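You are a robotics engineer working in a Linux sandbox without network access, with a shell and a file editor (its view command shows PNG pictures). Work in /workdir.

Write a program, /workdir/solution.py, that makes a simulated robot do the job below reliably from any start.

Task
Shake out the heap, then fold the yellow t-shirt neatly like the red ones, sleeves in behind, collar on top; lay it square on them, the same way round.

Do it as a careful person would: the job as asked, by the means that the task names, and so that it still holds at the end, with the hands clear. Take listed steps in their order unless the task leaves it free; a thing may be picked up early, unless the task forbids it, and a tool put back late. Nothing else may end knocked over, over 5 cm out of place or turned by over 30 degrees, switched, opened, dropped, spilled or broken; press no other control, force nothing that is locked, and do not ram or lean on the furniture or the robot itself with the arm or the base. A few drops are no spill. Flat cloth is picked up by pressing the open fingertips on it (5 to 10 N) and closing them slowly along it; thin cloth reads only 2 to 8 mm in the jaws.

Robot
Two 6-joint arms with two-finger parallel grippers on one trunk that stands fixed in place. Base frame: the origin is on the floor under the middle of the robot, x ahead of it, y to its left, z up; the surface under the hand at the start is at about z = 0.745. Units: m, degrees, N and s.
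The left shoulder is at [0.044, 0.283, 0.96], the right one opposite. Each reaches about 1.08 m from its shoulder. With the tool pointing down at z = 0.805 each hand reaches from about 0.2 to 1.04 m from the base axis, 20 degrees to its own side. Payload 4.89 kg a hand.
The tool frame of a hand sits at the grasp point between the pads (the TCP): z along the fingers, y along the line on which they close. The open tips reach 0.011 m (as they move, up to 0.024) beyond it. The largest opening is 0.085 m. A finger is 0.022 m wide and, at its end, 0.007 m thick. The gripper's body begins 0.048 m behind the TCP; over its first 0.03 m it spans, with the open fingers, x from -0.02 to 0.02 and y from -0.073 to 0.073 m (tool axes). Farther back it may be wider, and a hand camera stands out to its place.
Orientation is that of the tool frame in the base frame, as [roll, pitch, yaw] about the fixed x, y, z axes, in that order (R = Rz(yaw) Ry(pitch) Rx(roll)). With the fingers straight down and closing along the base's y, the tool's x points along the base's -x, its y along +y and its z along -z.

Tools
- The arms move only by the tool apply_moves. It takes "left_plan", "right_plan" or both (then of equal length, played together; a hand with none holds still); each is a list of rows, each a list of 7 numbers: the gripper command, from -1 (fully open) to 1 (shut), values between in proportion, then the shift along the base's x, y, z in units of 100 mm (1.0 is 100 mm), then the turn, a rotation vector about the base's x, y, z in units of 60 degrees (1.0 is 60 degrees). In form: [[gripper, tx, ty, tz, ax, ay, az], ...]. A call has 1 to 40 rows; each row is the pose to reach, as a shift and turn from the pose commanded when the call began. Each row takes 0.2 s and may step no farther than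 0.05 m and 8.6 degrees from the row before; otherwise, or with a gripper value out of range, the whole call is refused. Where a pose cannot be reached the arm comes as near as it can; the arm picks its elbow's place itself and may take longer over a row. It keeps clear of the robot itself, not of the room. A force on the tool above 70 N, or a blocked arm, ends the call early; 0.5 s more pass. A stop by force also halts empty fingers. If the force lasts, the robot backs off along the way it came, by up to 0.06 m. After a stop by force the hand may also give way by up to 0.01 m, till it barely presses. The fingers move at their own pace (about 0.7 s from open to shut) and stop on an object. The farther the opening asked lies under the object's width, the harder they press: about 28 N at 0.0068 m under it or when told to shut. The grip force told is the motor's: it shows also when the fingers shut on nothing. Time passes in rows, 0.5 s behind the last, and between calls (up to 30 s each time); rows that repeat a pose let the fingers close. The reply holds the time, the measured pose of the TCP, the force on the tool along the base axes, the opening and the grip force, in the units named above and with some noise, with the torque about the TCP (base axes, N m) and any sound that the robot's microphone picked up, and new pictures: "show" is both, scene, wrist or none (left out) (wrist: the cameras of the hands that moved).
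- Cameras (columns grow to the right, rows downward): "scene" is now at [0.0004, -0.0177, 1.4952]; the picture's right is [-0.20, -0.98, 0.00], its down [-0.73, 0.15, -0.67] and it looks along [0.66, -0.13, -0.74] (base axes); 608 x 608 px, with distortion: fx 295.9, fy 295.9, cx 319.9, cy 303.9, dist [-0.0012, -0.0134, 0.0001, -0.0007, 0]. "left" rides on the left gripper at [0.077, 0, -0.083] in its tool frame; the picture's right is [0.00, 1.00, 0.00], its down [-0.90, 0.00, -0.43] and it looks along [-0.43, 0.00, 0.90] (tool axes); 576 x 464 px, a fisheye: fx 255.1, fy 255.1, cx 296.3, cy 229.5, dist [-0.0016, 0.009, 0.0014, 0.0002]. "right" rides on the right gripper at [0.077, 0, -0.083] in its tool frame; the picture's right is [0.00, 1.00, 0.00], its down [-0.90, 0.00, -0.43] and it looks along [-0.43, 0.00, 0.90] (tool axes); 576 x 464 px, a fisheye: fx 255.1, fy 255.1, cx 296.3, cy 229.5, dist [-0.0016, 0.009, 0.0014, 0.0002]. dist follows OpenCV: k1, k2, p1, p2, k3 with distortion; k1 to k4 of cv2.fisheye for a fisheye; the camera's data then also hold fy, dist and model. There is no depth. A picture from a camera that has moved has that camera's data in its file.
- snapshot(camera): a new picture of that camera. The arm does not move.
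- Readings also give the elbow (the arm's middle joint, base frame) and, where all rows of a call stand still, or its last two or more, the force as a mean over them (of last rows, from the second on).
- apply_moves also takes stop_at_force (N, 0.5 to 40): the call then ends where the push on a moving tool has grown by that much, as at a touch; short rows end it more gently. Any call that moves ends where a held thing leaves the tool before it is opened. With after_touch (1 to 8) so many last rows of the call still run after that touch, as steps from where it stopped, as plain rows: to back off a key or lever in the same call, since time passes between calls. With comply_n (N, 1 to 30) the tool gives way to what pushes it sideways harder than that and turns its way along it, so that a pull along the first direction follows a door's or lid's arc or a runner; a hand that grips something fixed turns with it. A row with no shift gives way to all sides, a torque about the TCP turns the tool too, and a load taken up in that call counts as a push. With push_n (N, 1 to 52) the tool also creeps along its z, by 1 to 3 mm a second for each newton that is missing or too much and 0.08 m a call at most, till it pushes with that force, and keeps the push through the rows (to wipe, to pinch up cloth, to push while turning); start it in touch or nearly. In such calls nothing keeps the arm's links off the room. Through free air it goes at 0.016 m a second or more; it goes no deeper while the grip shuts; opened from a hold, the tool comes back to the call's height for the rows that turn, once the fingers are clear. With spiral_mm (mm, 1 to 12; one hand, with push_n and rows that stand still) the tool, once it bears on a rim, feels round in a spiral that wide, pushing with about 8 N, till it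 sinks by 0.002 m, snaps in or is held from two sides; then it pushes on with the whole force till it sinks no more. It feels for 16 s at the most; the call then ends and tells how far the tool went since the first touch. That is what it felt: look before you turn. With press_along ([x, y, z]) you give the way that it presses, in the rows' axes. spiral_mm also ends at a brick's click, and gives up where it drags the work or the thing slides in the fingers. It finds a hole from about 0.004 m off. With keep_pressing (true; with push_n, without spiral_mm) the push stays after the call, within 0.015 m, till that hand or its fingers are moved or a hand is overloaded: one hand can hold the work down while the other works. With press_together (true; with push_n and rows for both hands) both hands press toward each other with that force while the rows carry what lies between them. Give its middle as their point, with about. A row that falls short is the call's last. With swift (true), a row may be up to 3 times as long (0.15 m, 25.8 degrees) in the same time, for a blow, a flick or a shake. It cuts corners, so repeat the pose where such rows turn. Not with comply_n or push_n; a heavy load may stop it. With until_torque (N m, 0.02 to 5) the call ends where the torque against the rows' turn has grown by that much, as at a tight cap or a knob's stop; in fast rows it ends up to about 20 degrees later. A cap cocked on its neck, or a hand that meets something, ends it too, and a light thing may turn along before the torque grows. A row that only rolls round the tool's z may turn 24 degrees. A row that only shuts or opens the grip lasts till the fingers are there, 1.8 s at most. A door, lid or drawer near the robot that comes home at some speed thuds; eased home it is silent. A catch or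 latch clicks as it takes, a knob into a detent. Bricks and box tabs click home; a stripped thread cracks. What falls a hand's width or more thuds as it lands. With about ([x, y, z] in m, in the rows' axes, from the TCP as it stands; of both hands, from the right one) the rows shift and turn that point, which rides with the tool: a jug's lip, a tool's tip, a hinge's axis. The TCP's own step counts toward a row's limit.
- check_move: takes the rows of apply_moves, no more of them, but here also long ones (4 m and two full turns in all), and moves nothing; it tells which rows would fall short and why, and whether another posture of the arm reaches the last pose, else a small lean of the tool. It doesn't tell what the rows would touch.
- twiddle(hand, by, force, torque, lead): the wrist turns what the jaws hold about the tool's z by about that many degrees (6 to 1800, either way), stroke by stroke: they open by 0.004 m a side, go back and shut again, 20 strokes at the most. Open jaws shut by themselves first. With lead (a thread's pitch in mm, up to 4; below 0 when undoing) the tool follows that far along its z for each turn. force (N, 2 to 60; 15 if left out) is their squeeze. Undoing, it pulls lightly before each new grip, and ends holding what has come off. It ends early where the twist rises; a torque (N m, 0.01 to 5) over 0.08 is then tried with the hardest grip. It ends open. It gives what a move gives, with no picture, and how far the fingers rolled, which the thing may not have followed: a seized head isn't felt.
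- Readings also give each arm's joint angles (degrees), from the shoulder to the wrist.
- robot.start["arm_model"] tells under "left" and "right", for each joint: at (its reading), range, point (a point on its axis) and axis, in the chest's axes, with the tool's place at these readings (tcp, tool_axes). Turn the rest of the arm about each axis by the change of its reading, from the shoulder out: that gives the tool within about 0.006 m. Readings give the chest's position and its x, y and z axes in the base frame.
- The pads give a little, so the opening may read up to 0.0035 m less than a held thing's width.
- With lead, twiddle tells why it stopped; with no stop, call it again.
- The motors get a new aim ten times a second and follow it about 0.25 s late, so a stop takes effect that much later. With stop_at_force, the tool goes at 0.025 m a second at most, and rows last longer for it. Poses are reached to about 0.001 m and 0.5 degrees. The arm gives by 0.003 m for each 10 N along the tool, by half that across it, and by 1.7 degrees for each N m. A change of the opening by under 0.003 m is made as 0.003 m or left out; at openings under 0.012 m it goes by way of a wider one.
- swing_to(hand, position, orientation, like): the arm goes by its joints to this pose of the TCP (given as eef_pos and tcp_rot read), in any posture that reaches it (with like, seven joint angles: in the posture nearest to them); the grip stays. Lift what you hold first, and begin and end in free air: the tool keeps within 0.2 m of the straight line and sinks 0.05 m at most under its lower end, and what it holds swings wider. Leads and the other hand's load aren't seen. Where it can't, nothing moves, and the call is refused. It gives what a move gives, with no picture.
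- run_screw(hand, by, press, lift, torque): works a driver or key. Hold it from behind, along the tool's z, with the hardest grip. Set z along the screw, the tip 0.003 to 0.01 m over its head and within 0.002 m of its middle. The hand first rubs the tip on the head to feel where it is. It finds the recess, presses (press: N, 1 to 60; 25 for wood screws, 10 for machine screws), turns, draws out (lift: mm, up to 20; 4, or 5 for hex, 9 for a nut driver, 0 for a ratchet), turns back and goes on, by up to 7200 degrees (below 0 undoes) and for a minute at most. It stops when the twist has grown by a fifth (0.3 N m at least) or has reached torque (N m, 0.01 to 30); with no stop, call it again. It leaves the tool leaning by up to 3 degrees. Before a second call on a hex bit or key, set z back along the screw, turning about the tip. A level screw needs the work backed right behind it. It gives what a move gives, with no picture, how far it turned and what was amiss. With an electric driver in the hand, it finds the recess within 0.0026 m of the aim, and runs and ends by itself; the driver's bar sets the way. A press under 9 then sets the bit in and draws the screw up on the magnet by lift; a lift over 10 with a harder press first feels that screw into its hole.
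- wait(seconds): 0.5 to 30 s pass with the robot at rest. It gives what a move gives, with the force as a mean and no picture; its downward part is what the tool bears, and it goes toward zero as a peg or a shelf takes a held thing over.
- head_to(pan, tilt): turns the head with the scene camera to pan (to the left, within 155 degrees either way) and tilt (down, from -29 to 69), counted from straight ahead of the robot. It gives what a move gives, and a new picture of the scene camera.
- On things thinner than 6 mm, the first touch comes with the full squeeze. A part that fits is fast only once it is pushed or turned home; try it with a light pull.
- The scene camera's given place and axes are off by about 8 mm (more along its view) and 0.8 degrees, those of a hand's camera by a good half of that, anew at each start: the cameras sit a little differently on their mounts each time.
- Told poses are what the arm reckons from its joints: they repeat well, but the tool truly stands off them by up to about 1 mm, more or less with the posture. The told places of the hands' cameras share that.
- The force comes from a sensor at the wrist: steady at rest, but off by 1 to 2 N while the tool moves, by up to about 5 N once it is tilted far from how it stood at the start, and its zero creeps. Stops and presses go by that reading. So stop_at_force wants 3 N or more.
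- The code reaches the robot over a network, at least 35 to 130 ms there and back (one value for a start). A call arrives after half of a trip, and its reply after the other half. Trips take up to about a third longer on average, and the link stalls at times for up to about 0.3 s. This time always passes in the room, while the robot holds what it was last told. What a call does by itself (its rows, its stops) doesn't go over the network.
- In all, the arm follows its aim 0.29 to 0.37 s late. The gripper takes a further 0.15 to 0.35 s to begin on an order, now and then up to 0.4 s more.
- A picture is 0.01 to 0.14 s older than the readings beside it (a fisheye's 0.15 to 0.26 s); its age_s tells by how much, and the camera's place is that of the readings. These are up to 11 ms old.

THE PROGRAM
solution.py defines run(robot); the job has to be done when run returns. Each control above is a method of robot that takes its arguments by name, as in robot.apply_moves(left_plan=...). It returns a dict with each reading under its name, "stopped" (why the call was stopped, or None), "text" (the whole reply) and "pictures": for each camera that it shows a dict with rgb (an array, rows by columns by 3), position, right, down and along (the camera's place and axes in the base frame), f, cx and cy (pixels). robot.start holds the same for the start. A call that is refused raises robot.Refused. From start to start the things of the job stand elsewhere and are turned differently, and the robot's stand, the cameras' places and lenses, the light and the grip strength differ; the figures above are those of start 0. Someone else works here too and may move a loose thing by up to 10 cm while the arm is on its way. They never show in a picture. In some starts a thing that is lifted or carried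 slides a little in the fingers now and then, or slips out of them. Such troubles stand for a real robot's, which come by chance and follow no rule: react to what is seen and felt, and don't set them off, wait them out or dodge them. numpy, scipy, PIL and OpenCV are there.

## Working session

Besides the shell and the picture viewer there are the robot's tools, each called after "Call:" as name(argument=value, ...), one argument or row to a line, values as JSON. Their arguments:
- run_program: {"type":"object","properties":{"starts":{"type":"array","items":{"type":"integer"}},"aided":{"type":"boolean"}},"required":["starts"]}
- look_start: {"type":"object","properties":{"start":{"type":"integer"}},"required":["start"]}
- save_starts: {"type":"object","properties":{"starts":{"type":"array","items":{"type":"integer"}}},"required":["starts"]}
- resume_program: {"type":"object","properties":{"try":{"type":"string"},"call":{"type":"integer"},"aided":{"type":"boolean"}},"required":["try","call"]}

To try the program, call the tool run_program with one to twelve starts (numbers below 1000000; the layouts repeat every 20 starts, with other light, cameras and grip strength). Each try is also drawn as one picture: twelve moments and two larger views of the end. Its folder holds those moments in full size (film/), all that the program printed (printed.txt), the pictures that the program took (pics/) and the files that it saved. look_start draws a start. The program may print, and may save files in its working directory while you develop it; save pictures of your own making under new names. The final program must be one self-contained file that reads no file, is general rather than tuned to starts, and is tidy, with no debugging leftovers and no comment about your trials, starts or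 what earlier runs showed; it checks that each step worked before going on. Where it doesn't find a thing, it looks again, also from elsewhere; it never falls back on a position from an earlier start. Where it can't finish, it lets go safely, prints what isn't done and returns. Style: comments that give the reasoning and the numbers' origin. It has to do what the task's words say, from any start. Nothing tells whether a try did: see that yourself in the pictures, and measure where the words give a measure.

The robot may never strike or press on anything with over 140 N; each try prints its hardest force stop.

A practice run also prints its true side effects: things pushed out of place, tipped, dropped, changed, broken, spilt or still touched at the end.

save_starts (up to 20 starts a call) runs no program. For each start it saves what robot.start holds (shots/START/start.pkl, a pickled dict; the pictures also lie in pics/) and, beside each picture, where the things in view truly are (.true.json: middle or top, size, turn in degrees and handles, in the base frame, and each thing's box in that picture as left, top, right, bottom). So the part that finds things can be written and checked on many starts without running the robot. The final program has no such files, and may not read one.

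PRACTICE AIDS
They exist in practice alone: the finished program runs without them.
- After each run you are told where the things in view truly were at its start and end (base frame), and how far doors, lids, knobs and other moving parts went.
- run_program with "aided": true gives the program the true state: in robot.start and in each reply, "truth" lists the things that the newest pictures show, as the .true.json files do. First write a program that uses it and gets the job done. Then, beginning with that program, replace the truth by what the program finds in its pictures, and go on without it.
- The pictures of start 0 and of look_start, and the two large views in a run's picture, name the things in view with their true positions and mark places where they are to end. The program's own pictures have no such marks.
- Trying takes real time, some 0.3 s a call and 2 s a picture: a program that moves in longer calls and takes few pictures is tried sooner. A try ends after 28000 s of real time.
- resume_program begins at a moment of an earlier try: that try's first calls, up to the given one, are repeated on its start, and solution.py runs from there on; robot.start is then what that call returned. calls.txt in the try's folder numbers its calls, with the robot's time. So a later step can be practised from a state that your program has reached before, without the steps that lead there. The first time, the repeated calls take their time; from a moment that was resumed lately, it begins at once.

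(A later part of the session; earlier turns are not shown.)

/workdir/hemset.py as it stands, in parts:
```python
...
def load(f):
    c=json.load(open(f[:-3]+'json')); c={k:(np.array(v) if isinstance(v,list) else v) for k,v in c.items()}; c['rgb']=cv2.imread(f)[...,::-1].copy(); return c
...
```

View /workdir/v/a.jpg

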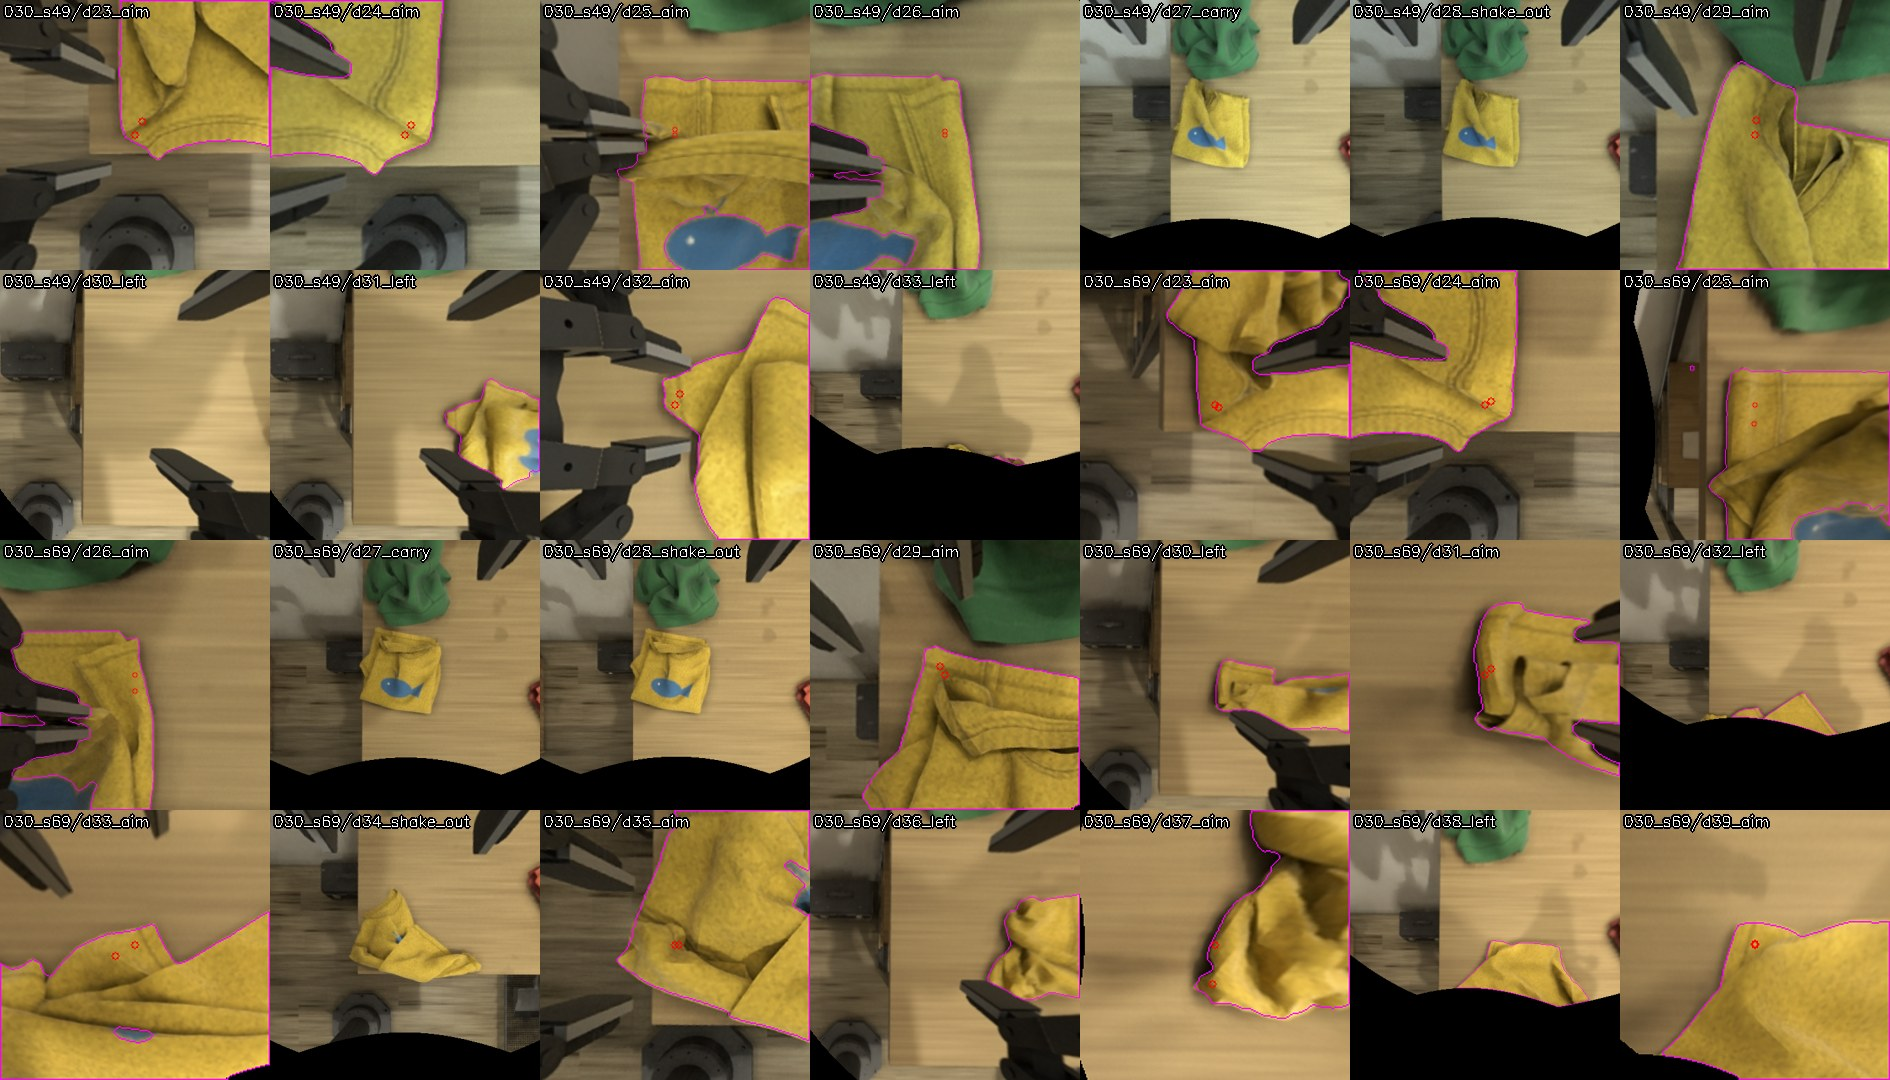

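```bash
cd /workdir; python3 - <<'E'
import json
for t in json.load(open('shots/0/pics/000_scene.true.json')) if isinstance(json.load(open('shots/0/pics/000_scene.true.json')),list) else json.load(open('shots/0/pics/000_scene.true.json')).get('things',[]):
    if 'shirt' in t['name']: print(t)
E
cat > fin.py <<'E'
import sys,glob,re,ast,numpy as np
for r in sys.argv[1:]:
  for d in sorted(glob.glob(f'runs/{r}_start*')):
    L=open(d+'/log.txt').read().split('\n')
    tr=[l for l in L if l.startswith('TRUTH final')]; tk=[l for l in L if l.startswith('tracked')]; pk=[l for l in L if l.startswith('packet')]; off=[l for l in L if l.startswith('  off')]
    if not tr or not tk or not off: continue
    o,up=[np.array(ast.literal_eval(x)) for x in re.findall(r'\[[^\]]*\]',tk[-1])]
    red=re.findall(r'RED (\[[^\]]*\])',' '.join(L)); ot=np.array(ast.literal_eval(red[-1]))
    left=np.array([-up[1],up[0]]); box=np.array(ast.literal_eval(tr[-1].split('box ')[1])); neck=np.array(ast.literal_eval(re.findall(r'\]\] (\[[^\]]*\]) box',tr[-1])[0]))
    xy=lambda p:np.c_[(p[...,:2]-ot)@left,(p[...,:2]-ot)@up]
    q=xy(box); print(d[5:],'err',(o-ot).round(3),'x',q[:,0].min().round(3),q[:,0].max().round(3),'y',q[:,1].min().round(3),q[:,1].max().round(3),'neck',xy(neck[None])[0].round(3),tr[-1].split()[5],'|',' '.join(pk[-1].split()[3:10]),off[-1][2:])
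E
python3 fin.py 029 030
```

```text
{'name': 'yellow t-shirt', 'centre': [0.667, -0.001, 0.777], 'corners': [[0.565, 0.004, 0.765], [0.705, -0.121, 0.75], [0.791, 0.006, 0.755], [0.605, 0.076, 0.789]], 'top_z': 0.837, 'own_corners': [[0.635, 0.05, 0.746], [0.692, 0.011, 0.746], [0.681, -0.107, 0.748], [0.639, -0.036, 0.746]], 'lies_open': 0.18, 'neck': [0.639, -0.023, 0.804], 'box': [248, 277, 308, 329]}
029_start20 err [ 0.002 -0.002] x -0.101 0.122 y -0.11 0.132 neck [0.016 0.111] 0.82 | 4.181 [0.255, 0.237] out 0.008 fill 0.94 off 0.037 [0.006, 0.003]
029_start21 err [ 0.    -0.002] x -0.104 0.123 y -0.107 0.117 neck [0.025 0.104] 0.822 | 1.15 [0.235, 0.237] out 0.009 fill 0.959 off 0.027 [0.014, 0.003]
029_start22 err [-0.002  0.003] x -0.099 0.123 y -0.118 0.115 neck [0.026 0.086] 0.825 | 2.016 [0.223, 0.236] out 0.009 fill 0.955 off 0.024 [0.011, -0.007]
029_start23 err [0.001 0.006] x -0.103 0.115 y -0.11 0.121 neck [0.024 0.116] 0.821 | -1.963 [0.235, 0.237] out 0.01 fill 0.923 off 0.03 [0.013, 0.005]
029_start24 err [0.002 0.003] x -0.102 0.116 y -0.109 0.12 neck [0.017 0.103] 0.821 | -0.791 [0.22, 0.232] out 0.007 fill 0.947 off 0.019 [0.009, 0.002]
029_start35 err [-0.003  0.009] x -0.087 0.123 y -0.144 0.096 neck [0.009 0.068] 0.822 | 0.019 [0.22, 0.236] out 0.004 fill 0.957 off 0.022 [0.005, -0.018]
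029_start36 err [-0.003 -0.003] x -0.065 0.152 y -0.101 0.125 neck [0.065 0.121] 0.824 | -1.24 [0.226, 0.226] out 0.007 fill 0.96 off 0.048 [0.04, 0.009]
029_start55 err [-0.004  0.002] x -0.115 0.149 y -0.116 0.092 neck [0.01  0.103] 0.827 | 0.018 [0.231, 0.23] out 0.01 fill 0.943 off 0.02 [0.011, -0.004]
029_start75 err [-0.002  0.002] x -0.114 0.167 y -0.128 0.078 neck [0.004 0.085] 0.835 | 0.254 [0.24, 0.221] out 0.011 fill 0.92 off 0.031 [0.014, -0.014]
030_start20 err [-0.001 -0.002] x -0.115 0.102 y -0.115 0.125 neck [0.018 0.108] 0.823 | -2.706 [0.225, 0.238] out 0.007 fill 0.949 off 0.02 [0.008, 0.004]
030_start22 err [-0.003  0.004] x -0.106 0.125 y -0.116 0.109 neck [0.002 0.097] 0.826 | 0.457 [0.221, 0.231] out 0.006 fill 0.966 off 0.014 [0.006, -0.003]
030_start23 err [-0.001 -0.001] x -0.097 0.115 y -0.12 0.122 neck [0.039 0.096] 0.827 | 2.83 [0.201, 0.236] out 0.007 fill 0.974 off 0.018 [0.008, 0.003]
030_start37 err [ 0.003 -0.004] x -0.116 0.116 y -0.116 0.116 neck [0.027 0.091] 0.833 | 4.856 [0.22, 0.231] out 0.008 fill 0.957 off 0.023 [0.006, 0.001]
030_start38 err [ 0.    -0.009] x -0.126 0.122 y -0.108 0.11 neck [-0.019  0.106] 0.835 | 0.884 [0.251, 0.228] out 0.013 fill 0.92 off 0.027 [0.004, 0.001]
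030_start55 err [-0.005  0.009] x -0.104 0.126 y -0.123 0.102 neck [-0.002  0.096] 0.827 | -3.44 [0.219, 0.233] out 0.004 fill 0.976 off 0.019 [0.009, -0.002]
030_start56 err [-0.005 -0.005] x -0.088 0.132 y -0.13 0.109 neck [0.048 0.097] 0.819 | 3.616 [0.227, 0.231] out 0.009 fill 0.946 off 0.042 [0.027, -0.007]
```

```bash
cd /workdir; cat > tops.py <<'E'
import sys,glob,re
for r in sys.argv[1:]:
  for d in sorted(glob.glob(f'runs/{r}_start*')):
    L=[l.split() for l in open(d+'/log.txt') if l.startswith('TRUTH')]
    print(d[5:],' '.join('%s:%s'%(l[1].replace('fold_','')[:5],l[5][2:]) for l in L if l[1] in('fold_in_half','carry','stack','final')))
E
python3 tops.py 015 017 025 029 030
```

```text
015_start20 
015_start22 
015_start24 
015_start25 
015_start26 
015_start27 
015_start31 
015_start33 
015_start34 
015_start35 
015_start37 
015_start39 
017_start21 in_ha:78 carry:78
017_start22 in_ha:78 carry:781 stack:82 stack:822 final:822
017_start23 in_ha:787 carry:794 stack:823 stack:824 final:824
017_start26 in_ha:778 carry:782 stack:813 stack:819
017_start27 in_ha:783 carry:783 stack:815 stack:822 stack:821 stack:822 stack:821
017_start28 in_ha:786 carry:784 stack:82 final:82
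017_start29 final:786
017_start30 in_ha:778 carry:796 stack:821 final:821
017_start31 in_ha:782 carry:8 stack:822 stack:827 final:827
017_start35 in_ha:787 carry:782 stack:779 stack:779 stack:78 final:779
017_start36 in_ha:782 final:792
017_start37 in_ha:78 carry:786 stack:826 stack:822 final:822
025_start21 in_ha:778 in_ha:778 carry:791 stack:83 stack:141 final:017
025_start22 in_ha:789 carry:785 stack:823 stack:825 final:825
025_start23 in_ha:787 carry:783 stack:822 final:822
025_start24 in_ha:778 carry:804 stack:833 final:833
025_start29 final:77
025_start35 in_ha:781 carry:794 stack:784 stack:824 stack:836 stack:828 final:828
025_start36 in_ha:788 carry:797 stack:821 stack:821 final:821
025_start37 in_ha:781 carry:798
025_start38 in_ha:791 carry:798 stack:815 stack:817 stack:818 final:833
025_start42 in_ha:786 carry:795 stack:78 stack:822 stack:826 final:828
025_start49 final:794
025_start55 
029_start20 in_ha:777 carry:783 stack:82 final:82
029_start21 in_ha:778 carry:782 stack:822 final:822
029_start22 in_ha:789 carry:792 stack:825 final:825
029_start23 in_ha:779 carry:786 stack:821 final:821
029_start24 in_ha:789 carry:783 stack:821 final:821
029_start29 in_ha:782 in_ha:785 final:785
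029_start35 in_ha:784 carry:782 stack:814 stack:822 final:822
029_start36 in_ha:788 carry:797 stack:824 stack:824 final:824
029_start37 
029_start49 in_ha:781 in_ha:781 in_ha:808 final:808
029_start55 in_ha:785 carry:785 stack:822 stack:82 stack:826 stack:827 final:827
029_start75 in_ha:786 carry:781 stack:825 stack:835 final:835
030_start20 in_ha:787 carry:797 stack:823 final:823
030_start22 in_ha:784 carry:784 stack:816 stack:826 final:826
030_start23 in_ha:788 carry:787 stack:827 final:827
030_start29 in_ha:782 carry:79 carry:793 final:793
030_start35 
030_start36 
030_start37 in_ha:781 carry:783 stack:828 stack:833 final:833
030_start38 in_ha:79 carry:793 stack:824 stack:835 final:835
030_start49 in_ha:782 carry:8 final:811
030_start55 in_ha:783 carry:784 stack:814 stack:827 final:827
030_start56 in_ha:781 carry:781 stack:819 stack:82 final:819
030_start69 in_ha:782 carry:795
```

```bash
cd /workdir && wc -l src/*.py && cat src/a_base.py && cat src/b_see.py
```

```text
  108 src/a_base.py
  274 src/b_see.py
  130 src/c_kin.py
  144 src/d_move.py
  141 src/e_pinch.py
  606 src/f_job.py
   53 src/x_dbg.py
    3 src/y_var.py
   23 src/z_exp.py
    3 src/zz.py
 1485 total
"""Shake out the yellow t-shirt, fold it like the red ones and lay it on their pile.

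1. One hand lifts the heap by a tip and shakes it; the other takes the end that trails.
   Spread and shaken between them, the shirt shows its hem.
2. Hung by the hem's corners and shaken again, it is laid out face down, hem away from the robot.
3. Both sides, with the sleeves, are folded in; then the collar end is folded over onto the hem.
   That leaves the print and the collar on top and the sleeves inside.
4. Both hands take the packet by the corners of its fold and drape it on the pile. Where the left
   arm cannot reach that far, it is laid as near as can be and the right hand tows it home.

After each step a hand's camera looks from above. A step that has not worked raises Setback: the
hands put the cloth down, and the work goes on from the state in which the shirt is then seen.

Units are metres, newtons and, where the name or comment says so, degrees.
"""
import itertools

import cv2
import numpy as np
from scipy import ndimage as ndi
from scipy.spatial.transform import Rotation as Rot

HANDS = ("left", "right")
Z = np.array([0.0, 0.0, 1.0])

TOP = 0.745                # the table's top, as given in the task
PILE_TOP = TOP + 0.041     # two folded shirts of about 0.02 m each

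# The child's shirt as it lies flat, measured in the pictures; heights count from the hem.
WIDTH, LENGTH = 0.35, 0.49
SLEEVE_AT, SLEEVE_END = 0.38, 0.215        # the middle of a sleeve, and how far out its cuff lies there
SHOULDER_AT = 0.465        # the shoulder seam where the side folds cross it


class Setback(Exception):
    """A step has not come out as it should, and is worth repeating."""


class Spoilt(Setback):
    """The shirt lies so that it has to be shaken out anew."""


def unit(v):
    v = np.asarray(v, float)
    return v / (np.linalg.norm(v) + 1e-12)


def dist(a, b):
    return float(np.linalg.norm(np.asarray(a, float) - b))


def side(d):
    """The level direction d, turned a quarter to the left."""
    return np.array([-d[1], d[0]])


def heading(a):
    return np.array([np.cos(a), np.sin(a)])


def angle(a, b):
    return np.arctan2(side(a) @ b, a @ b)


def turned(d, a):
    return d * np.cos(a) + side(d) * np.sin(a)


def at(p, z):
    return np.array([p[0], p[1], z])


class Frame:
    """Axes on a shirt: `up` points to the collar, x counts to the left of that and y along it."""

    def __init__(self, origin, up, size=None):
        self.o, self.up, self.size = np.asarray(origin, float), unit(up), size

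    @property
    def left(self):
        return side(self.up)

    def at(self, x, y):
        return self.o + x * self.left + y * self.up

    def corners(self):
        return np.array([self.at(*(self.size / 2 * signs)) for signs in ((1, 1), (1, -1), (-1, -1), (-1, 1))])

    def xy(self, points):
        return np.stack([(points - self.o) @ self.left, (points - self.o) @ self.up], -1)


class Table:
    """Axes on the table: from its front left corner, u counts to the back and v to the right."""

    def __init__(self, corner, yaw):
        self.o, self.yaw = np.asarray(corner, float), yaw
        self.u = heading(yaw)
        self.v = -side(self.u)

    def at(self, u, v):
        return self.o + u * self.u + v * self.v

    def uv(self, points):
        d = np.asarray(points)[..., :2] - self.o
        return np.stack([d @ self.u, d @ self.v], -1)


# ---------------------------------------------------------------------------------------- seeing

WOOD = np.array([0.16, -0.36])     # the table's tints, as most cameras show them


def project(cam, points):
    """Column and row of points in a picture, and whether the lens shows them."""
    d = np.asarray(points, float) - cam["position"]
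    x, y, z = d @ cam["right"], d @ cam["down"], d @ cam["along"]
    k = cam["dist"]
    if cam["model"] == "fisheye":
        r = np.hypot(x, y) + 1e-12
        t = np.arctan2(r, z)
        gain = t * (1 + k[0] * t**2 + k[1] * t**4 + k[2] * t**6 + k[3] * t**8) / r
        u, v, ok = x * gain, y * gain, t < 1.08    # the round picture ends 62 degrees off the axis
    else:
        a, b = x / np.maximum(z, 1e-3), y / np.maximum(z, 1e-3)
        r2 = a * a + b * b
        gain = 1 + k[0] * r2 + k[1] * r2**2 + k[4] * r2**3
        u = a * gain + 2 * k[2] * a * b + k[3] * (r2 + 2 * a * a)
        v = b * gain + k[2] * (r2 + 2 * b * b) + 2 * k[3] * a * b
        ok = (z > 0.02) & (r2 < 2.8)               # beyond the corners the polynomial folds back
    u, v = cam["f"] * u + cam["cx"], cam["fy"] * v + cam["cy"]
    rows, columns = cam["rgb"].shape[:2]
    return u, v, ok & (u > 1) & (u < columns - 2) & (v > 1) & (v < rows - 2)


def disc(r):
    return cv2.getStructuringElement(cv2.MORPH_ELLIPSE, (2 * int(r) + 1,) * 2)


def opened(mask, r):
    return cv2.morphologyEx(mask.astype(np.uint8), cv2.MORPH_OPEN, disc(r)) > 0


def closed(mask, r):
    return cv2.morphologyEx(mask.astype(np.uint8), cv2.MORPH_CLOSE, disc(r)) > 0


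def grown(mask, r):
    return cv2.dilate(mask.astype(np.uint8), disc(r)) > 0


def largest(mask):
    n, labels, stats, _ = cv2.connectedComponentsWithStats(mask.astype(np.uint8))
    if n < 2:
        return np.zeros(mask.shape, bool)
    return ndi.binary_fill_holes(labels == 1 + np.argmax(stats[1:, cv2.CC_STAT_AREA]))


def tints(rgb):
    """The logarithms of red/green and blue/green, which brightness and shade leave alone, and of green."""
    log = np.log(cv2.GaussianBlur(rgb.astype(np.float32), (0, 0), 0.8) + 4)
    return log[..., 0] - log[..., 1], log[..., 2] - log[..., 1], log[..., 1]


def colour_cast(cam):
    """How far a camera's colours are off, by the bright wood that fills much of its first picture."""
    r, b, light = tints(cam["rgb"])
    wood = (abs(r - WOOD[0]) < 0.3) & (abs(b - WOOD[1] + 0.06) < 0.21) & (light > np.log(60))
    if wood.sum() < 2000:
        return np.zeros(2)
    wood &= light > np.median(light[wood])
    return np.array([np.median(r[wood]), np.median(b[wood])]) - WOOD


class View:
    """A picture redrawn on a level plane, true to scale, and sorted by colour."""

    def __init__(self, cam, centre, half, res=0.002, z=TOP, up=(1.0, 0.0)):
        self.cam, self.res, self.n = cam, res, int(round(half / res))
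        self.frame = Frame(np.asarray(centre)[:2], up)
        self.xy = self.world(np.dstack(np.meshgrid(*[np.arange(2 * self.n + 1)] * 2)))
        u, v, self.seen = project(cam, np.dstack([self.xy, np.full(self.xy.shape[:2], z)]))
        self.rgb = cv2.remap(cam["rgb"], np.where(self.seen, u, -9).astype(np.float32),
                             v.astype(np.float32), cv2.INTER_LINEAR)
        r, b, self.light = tints(self.rgb)
        lit = self.seen & (self.light + np.maximum(0, np.maximum(r, b)) > np.log(30))
        r, b = r - cam["cast"][0], b - cam["cast"][1]
        self.blueness = b
        # The bounds lie halfway between the tints of the cloths and that of the wood.
        self.yellow = lit & ((b < -0.68) | (-b - 1.8 * r > 0.27) & (b < -0.42)) & (r > -0.12) & (r < 0.45)
        self.red = lit & (r + 0.5 * b > 0.2) & (r > 0.3)
        self.green = lit & (r < -0.15) & (b < -0.1)
        self.blue = lit & (b - r > 0.25) & (b > 0.08)      # the print on the shirts' chests
        self.wood = lit & (b < -0.19) & (r > 0) & ~self.yellow & ~self.red
        self.shirt = self.garment(self.yellow)

    def garment(self, colour):
        """The largest piece of that colour, with the print that lies within it."""
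        cloth = opened(colour, max(1, 0.002 / self.res))
        within = ndi.binary_fill_holes(closed(cloth, 0.03 / self.res))
        return largest(cloth | (closed(cloth | self.blue, 0.004 / self.res) & within))

    def world(self, pixels):
        offset = self.res * (self.n - np.asarray(pixels, float))
        return self.frame.at(offset[..., :1], offset[..., 1:])

    def pixel(self, points):
        return self.n - self.frame.xy(np.asarray(points, float)[..., :2]) / self.res

    def value(self, image, points):
        px = self.pixel(points)
        return ndi.map_coordinates(image.astype(np.float32), [px[..., 1], px[..., 0]], order=1)

    def outline(self, mask):
        found = cv2.findContours(mask.astype(np.uint8), cv2.RETR_EXTERNAL, cv2.CHAIN_APPROX_NONE)[0]
        if not found:
            raise Setback("the shirt is not in view")
        return self.world(max(found, key=cv2.contourArea)[:, 0])

    def area(self, mask):
        return mask.sum() * self.res**2


def find_table(cams, heap):
    """The square corner, in front and to the left of the heap, where the bright wood begins."""
    maps = []
    for cam in cams:
        view = View(cam, heap + [0, -0.15], 0.85, 0.004)
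        near = view.wood & (np.linalg.norm(view.xy - heap, axis=-1) < 0.3)
        if near.sum() > 500:
            # The floor is wood too, but darker and greyer than the top round the heap.
            bright = np.clip(1 + (view.light - np.percentile(view.light[near], 70)) / 0.9, 0, 1.2)
            top = bright * np.clip(view.blueness / np.median(view.blueness[near]), 0, 1) * view.wood
            maps.append((view, top, view.seen & ~grown(view.yellow | view.green | view.red, 3)))
    if not maps:
        return None
    us, vs = np.arange(-0.72, 0.72, 0.004), np.arange(-0.44, 0.72, 0.004)
    n = 170                                       # each edge is followed for 0.68 m

    def best_corner(yaw):
        axes = Table(heap, yaw)
        grid = axes.at(us[:, None, None], vs[None, :, None])
        front = left = 0
        for view, top, bare in maps:
            g, ok = view.value(top, grid), view.value(bare, grid) > 0.5
            front += np.clip(np.roll(g, -2, 0) - np.roll(g, 2, 0), 0, 0.4) * ok * (np.roll(g, -8, 0) > 0.45)
            left += np.clip(np.roll(g, -2, 1) - np.roll(g, 2, 1), 0, 0.4) * ok * (np.roll(g, -4, 1) > 0.45)
        front = np.cumsum(ndi.gaussian_filter1d(front, 1, axis=0), 1)
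        left = np.cumsum(ndi.gaussian_filter1d(left, 1, axis=1), 0)
        score = (front[:-n, n:] - front[:-n, :-n]) + (left[n:, :-n] - left[:-n, :-n])
        score *= (us[:-n, None] <= -0.1) & (vs[None, :-n] <= 0)
        i, j = np.unravel_index(np.argmax(score), score.shape)
        return score[i, j], Table(axes.at(us[i], vs[j]), yaw)

    def best_of(degrees):
        return max(map(best_corner, np.radians(degrees)), key=lambda found: found[0])[1]

    coarse = best_of(np.arange(-60, 61, 3.0))
    return best_of(np.degrees(coarse.yaw) + np.arange(-2, 2.1, 0.5))


def end_of(points, d, depth=0.025):
    """The middle of the last `depth` of the points along d, at their very end."""
    along = points @ d
    return d * along.max() + side(d) * (points[along > along.max() - depth] @ side(d)).mean()


def find_tips(view):
    """The parts that stand out from the shirt's bulk, the boldest first, as (end, way out)."""
    core = opened(view.shirt, 0.62 * ndi.distance_transform_edt(view.shirt).max())
    out, (rows, columns) = ndi.distance_transform_edt(~core, return_indices=True)
    out *= view.shirt
    n, labels = cv2.connectedComponents((out > 0.45 * out.max()).astype(np.uint8))
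    tips = []
    for part in sorted((labels == k for k in range(1, n)), key=lambda part: -(out[part]**2).sum()):
        d = unit((view.xy[part] - view.xy[rows[part], columns[part]]).mean(0))
        tips.append((end_of(view.xy[part], d), d))
    return tips


def fit_line(points):
    """(point, direction) of the line through most of the points."""
    if len(points) < 10:
        raise Setback("an edge of the shirt is missing")
    keep = np.ones(len(points), bool)
    for tolerance in (0.012, 0.006, 0.004):
        centre = points[keep].mean(0)
        d = np.linalg.svd(points[keep] - centre, full_matrices=False)[2][0]
        off = np.abs((points - centre) @ side(d))
        keep = off <= max(tolerance, np.median(off))
    return centre, d


def meet(a, b):
    return a[0] + a[1] * ((b[0] - a[0]) @ side(b[1])) / (a[1] @ side(b[1]))


def find_hem(view):
    """A straight edge as long as the shirt is wide, with square corners: (corner, corner, way in)."""
    outline = view.outline(opened(view.shirt, 0.004 / view.res))
    corners = np.vstack([cv2.approxPolyDP(outline.astype(np.float32), within, True)[:, 0] for within in (0.01, 0.02)])
    best, hem = 0.9, None
    for a, b in itertools.permutations(np.unique(corners, axis=0).astype(float), 2):
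        x, y = Frame(a, -side(b - a)).xy(outline).T
        parts = [(x > 0.03) & (x < dist(a, b) - 0.03) & (abs(y) < 0.03)]
        parts += [(abs(x - end) < 0.04) & (y > 0.02) & (y < 0.13) for end in (0, dist(a, b))]
        if abs(dist(a, b) - WIDTH) > 0.08 or min(map(np.sum, parts)) < 40:
            continue
        edge, *sides = (fit_line(outline[part]) for part in parts)
        if max(abs(d @ edge[1]) for _, d in sides) > 0.3:
            continue
        a, b = (meet(edge, line) for line in sides)
        axes, length = Frame(a, -side(b - a)), dist(a, b)

        def cloth(xs, ys):
            return view.value(view.shirt, axes.at(np.array(xs)[:, None, None], np.array(ys)[:, None])).mean()

        across, deep = np.linspace(0.02, length - 0.02, 20), np.linspace(0.02, 0.15, 12)
        fit = min(cloth(across, deep), cloth(across[:2], deep), cloth(across[-2:], deep),
                  cloth([0.022, length - 0.022], [0.022]), 1 - cloth(across, [-0.015, -0.03]),
                  1 - cloth([-0.03], deep), 1 - cloth([length + 0.03], deep))
        if fit > best and WIDTH - 0.06 < length < WIDTH + 0.03:      # rumples only shorten it
            best, hem = fit, (a, b, axes.up)
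    return hem


def fit_sheet(view, guess, reach):
    """Axes in the middle of the hem, along the sides' first `reach`; the size is (width, length)."""
    outline = view.outline(view.shirt)
    x, y = guess.xy(outline).T
    sides = [fit_line(outline[(k * x > 0.05) & (y > 0.04) & (y < reach)]) for k in (1, -1)]
    up = unit(sum(d * np.sign(d @ guess.up) for _, d in sides))
    hem = fit_line(outline[(abs(x) < 0.085) & (y < 0.04)])
    sheet = Frame(meet(((sides[0][0] + sides[1][0]) / 2, up), hem), up)
    sheet.size = np.array([(sides[0][0] - sides[1][0]) @ sheet.left, sheet.xy(outline)[:, 1].max()])
    return sheet


def find_folded(view, mask):
    """Axes in the middle of a folded shirt that lies face up, or None.

    The print lies in the half away from the collar, which tells the way round. `sticks_out` is
    how far any part reaches beyond the four edges.
    """
    picture = view.blue & mask
    if not 0.032 < view.area(mask) < 0.07 or view.area(picture) < 0.001:    # 0.05 and 0.004 m2 nominally
        return None
    outline = view.outline(mask)
    rough = unit(view.xy[mask].mean(0) - view.xy[picture].mean(0))

    def box(turn):
        axes = Frame([0, 0], turned(rough, turn))
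        q = axes.xy(outline)
        low, high = np.percentile(q, [6, 94], axis=0)       # each edge holds a quarter of the outline
        folded = Frame(axes.at(*(low + high) / 2), axes.up, high - low)
        folded.sticks_out = max((low - q.min(0)).max(), (q.max(0) - high).max())
        folded.fill = view.area(mask) / folded.size.prod()
        folded.print_at = folded.xy(view.xy[picture].mean(0))
        return np.minimum(np.minimum(abs(q - low), abs(q - high)).min(1), 0.012).mean(), folded

    return min(map(box, np.radians(np.arange(-35, 35.1, 0.5))), key=lambda fit: fit[0])[1]


def track_pile(cam, z, pile, shape):
    """The middle and the direction of the pile, now that part of it is covered.

    Its `shape` (a mask in its own axes) is laid where it takes in the most red and the least bare
    table. A small charge on moving keeps it in place while nothing shows that it has moved.
    """
    best = (-np.inf, None, None)
    for turn in np.radians(np.arange(-12, 12.1, 1.5)):
        view = View(cam, pile.o, 0.3, 0.002, z, turned(pile.up, turn))
        weight = view.red.astype(np.float32) - opened(view.wood, 1)
        gain = cv2.matchTemplate(weight, shape.astype(np.float32), cv2.TM_CCORR) * view.res**2
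        n = shape.shape[0] // 2
        places = view.xy[n:-n, n:-n]
        gain -= 0.03 * (np.linalg.norm(places - pile.o, axis=-1) + 0.1 * abs(turn))
        if gain.max() > best[0]:
            best = (gain.max(), places.reshape(-1, 2)[gain.argmax()], view.frame.up)
    return best[1:]
```

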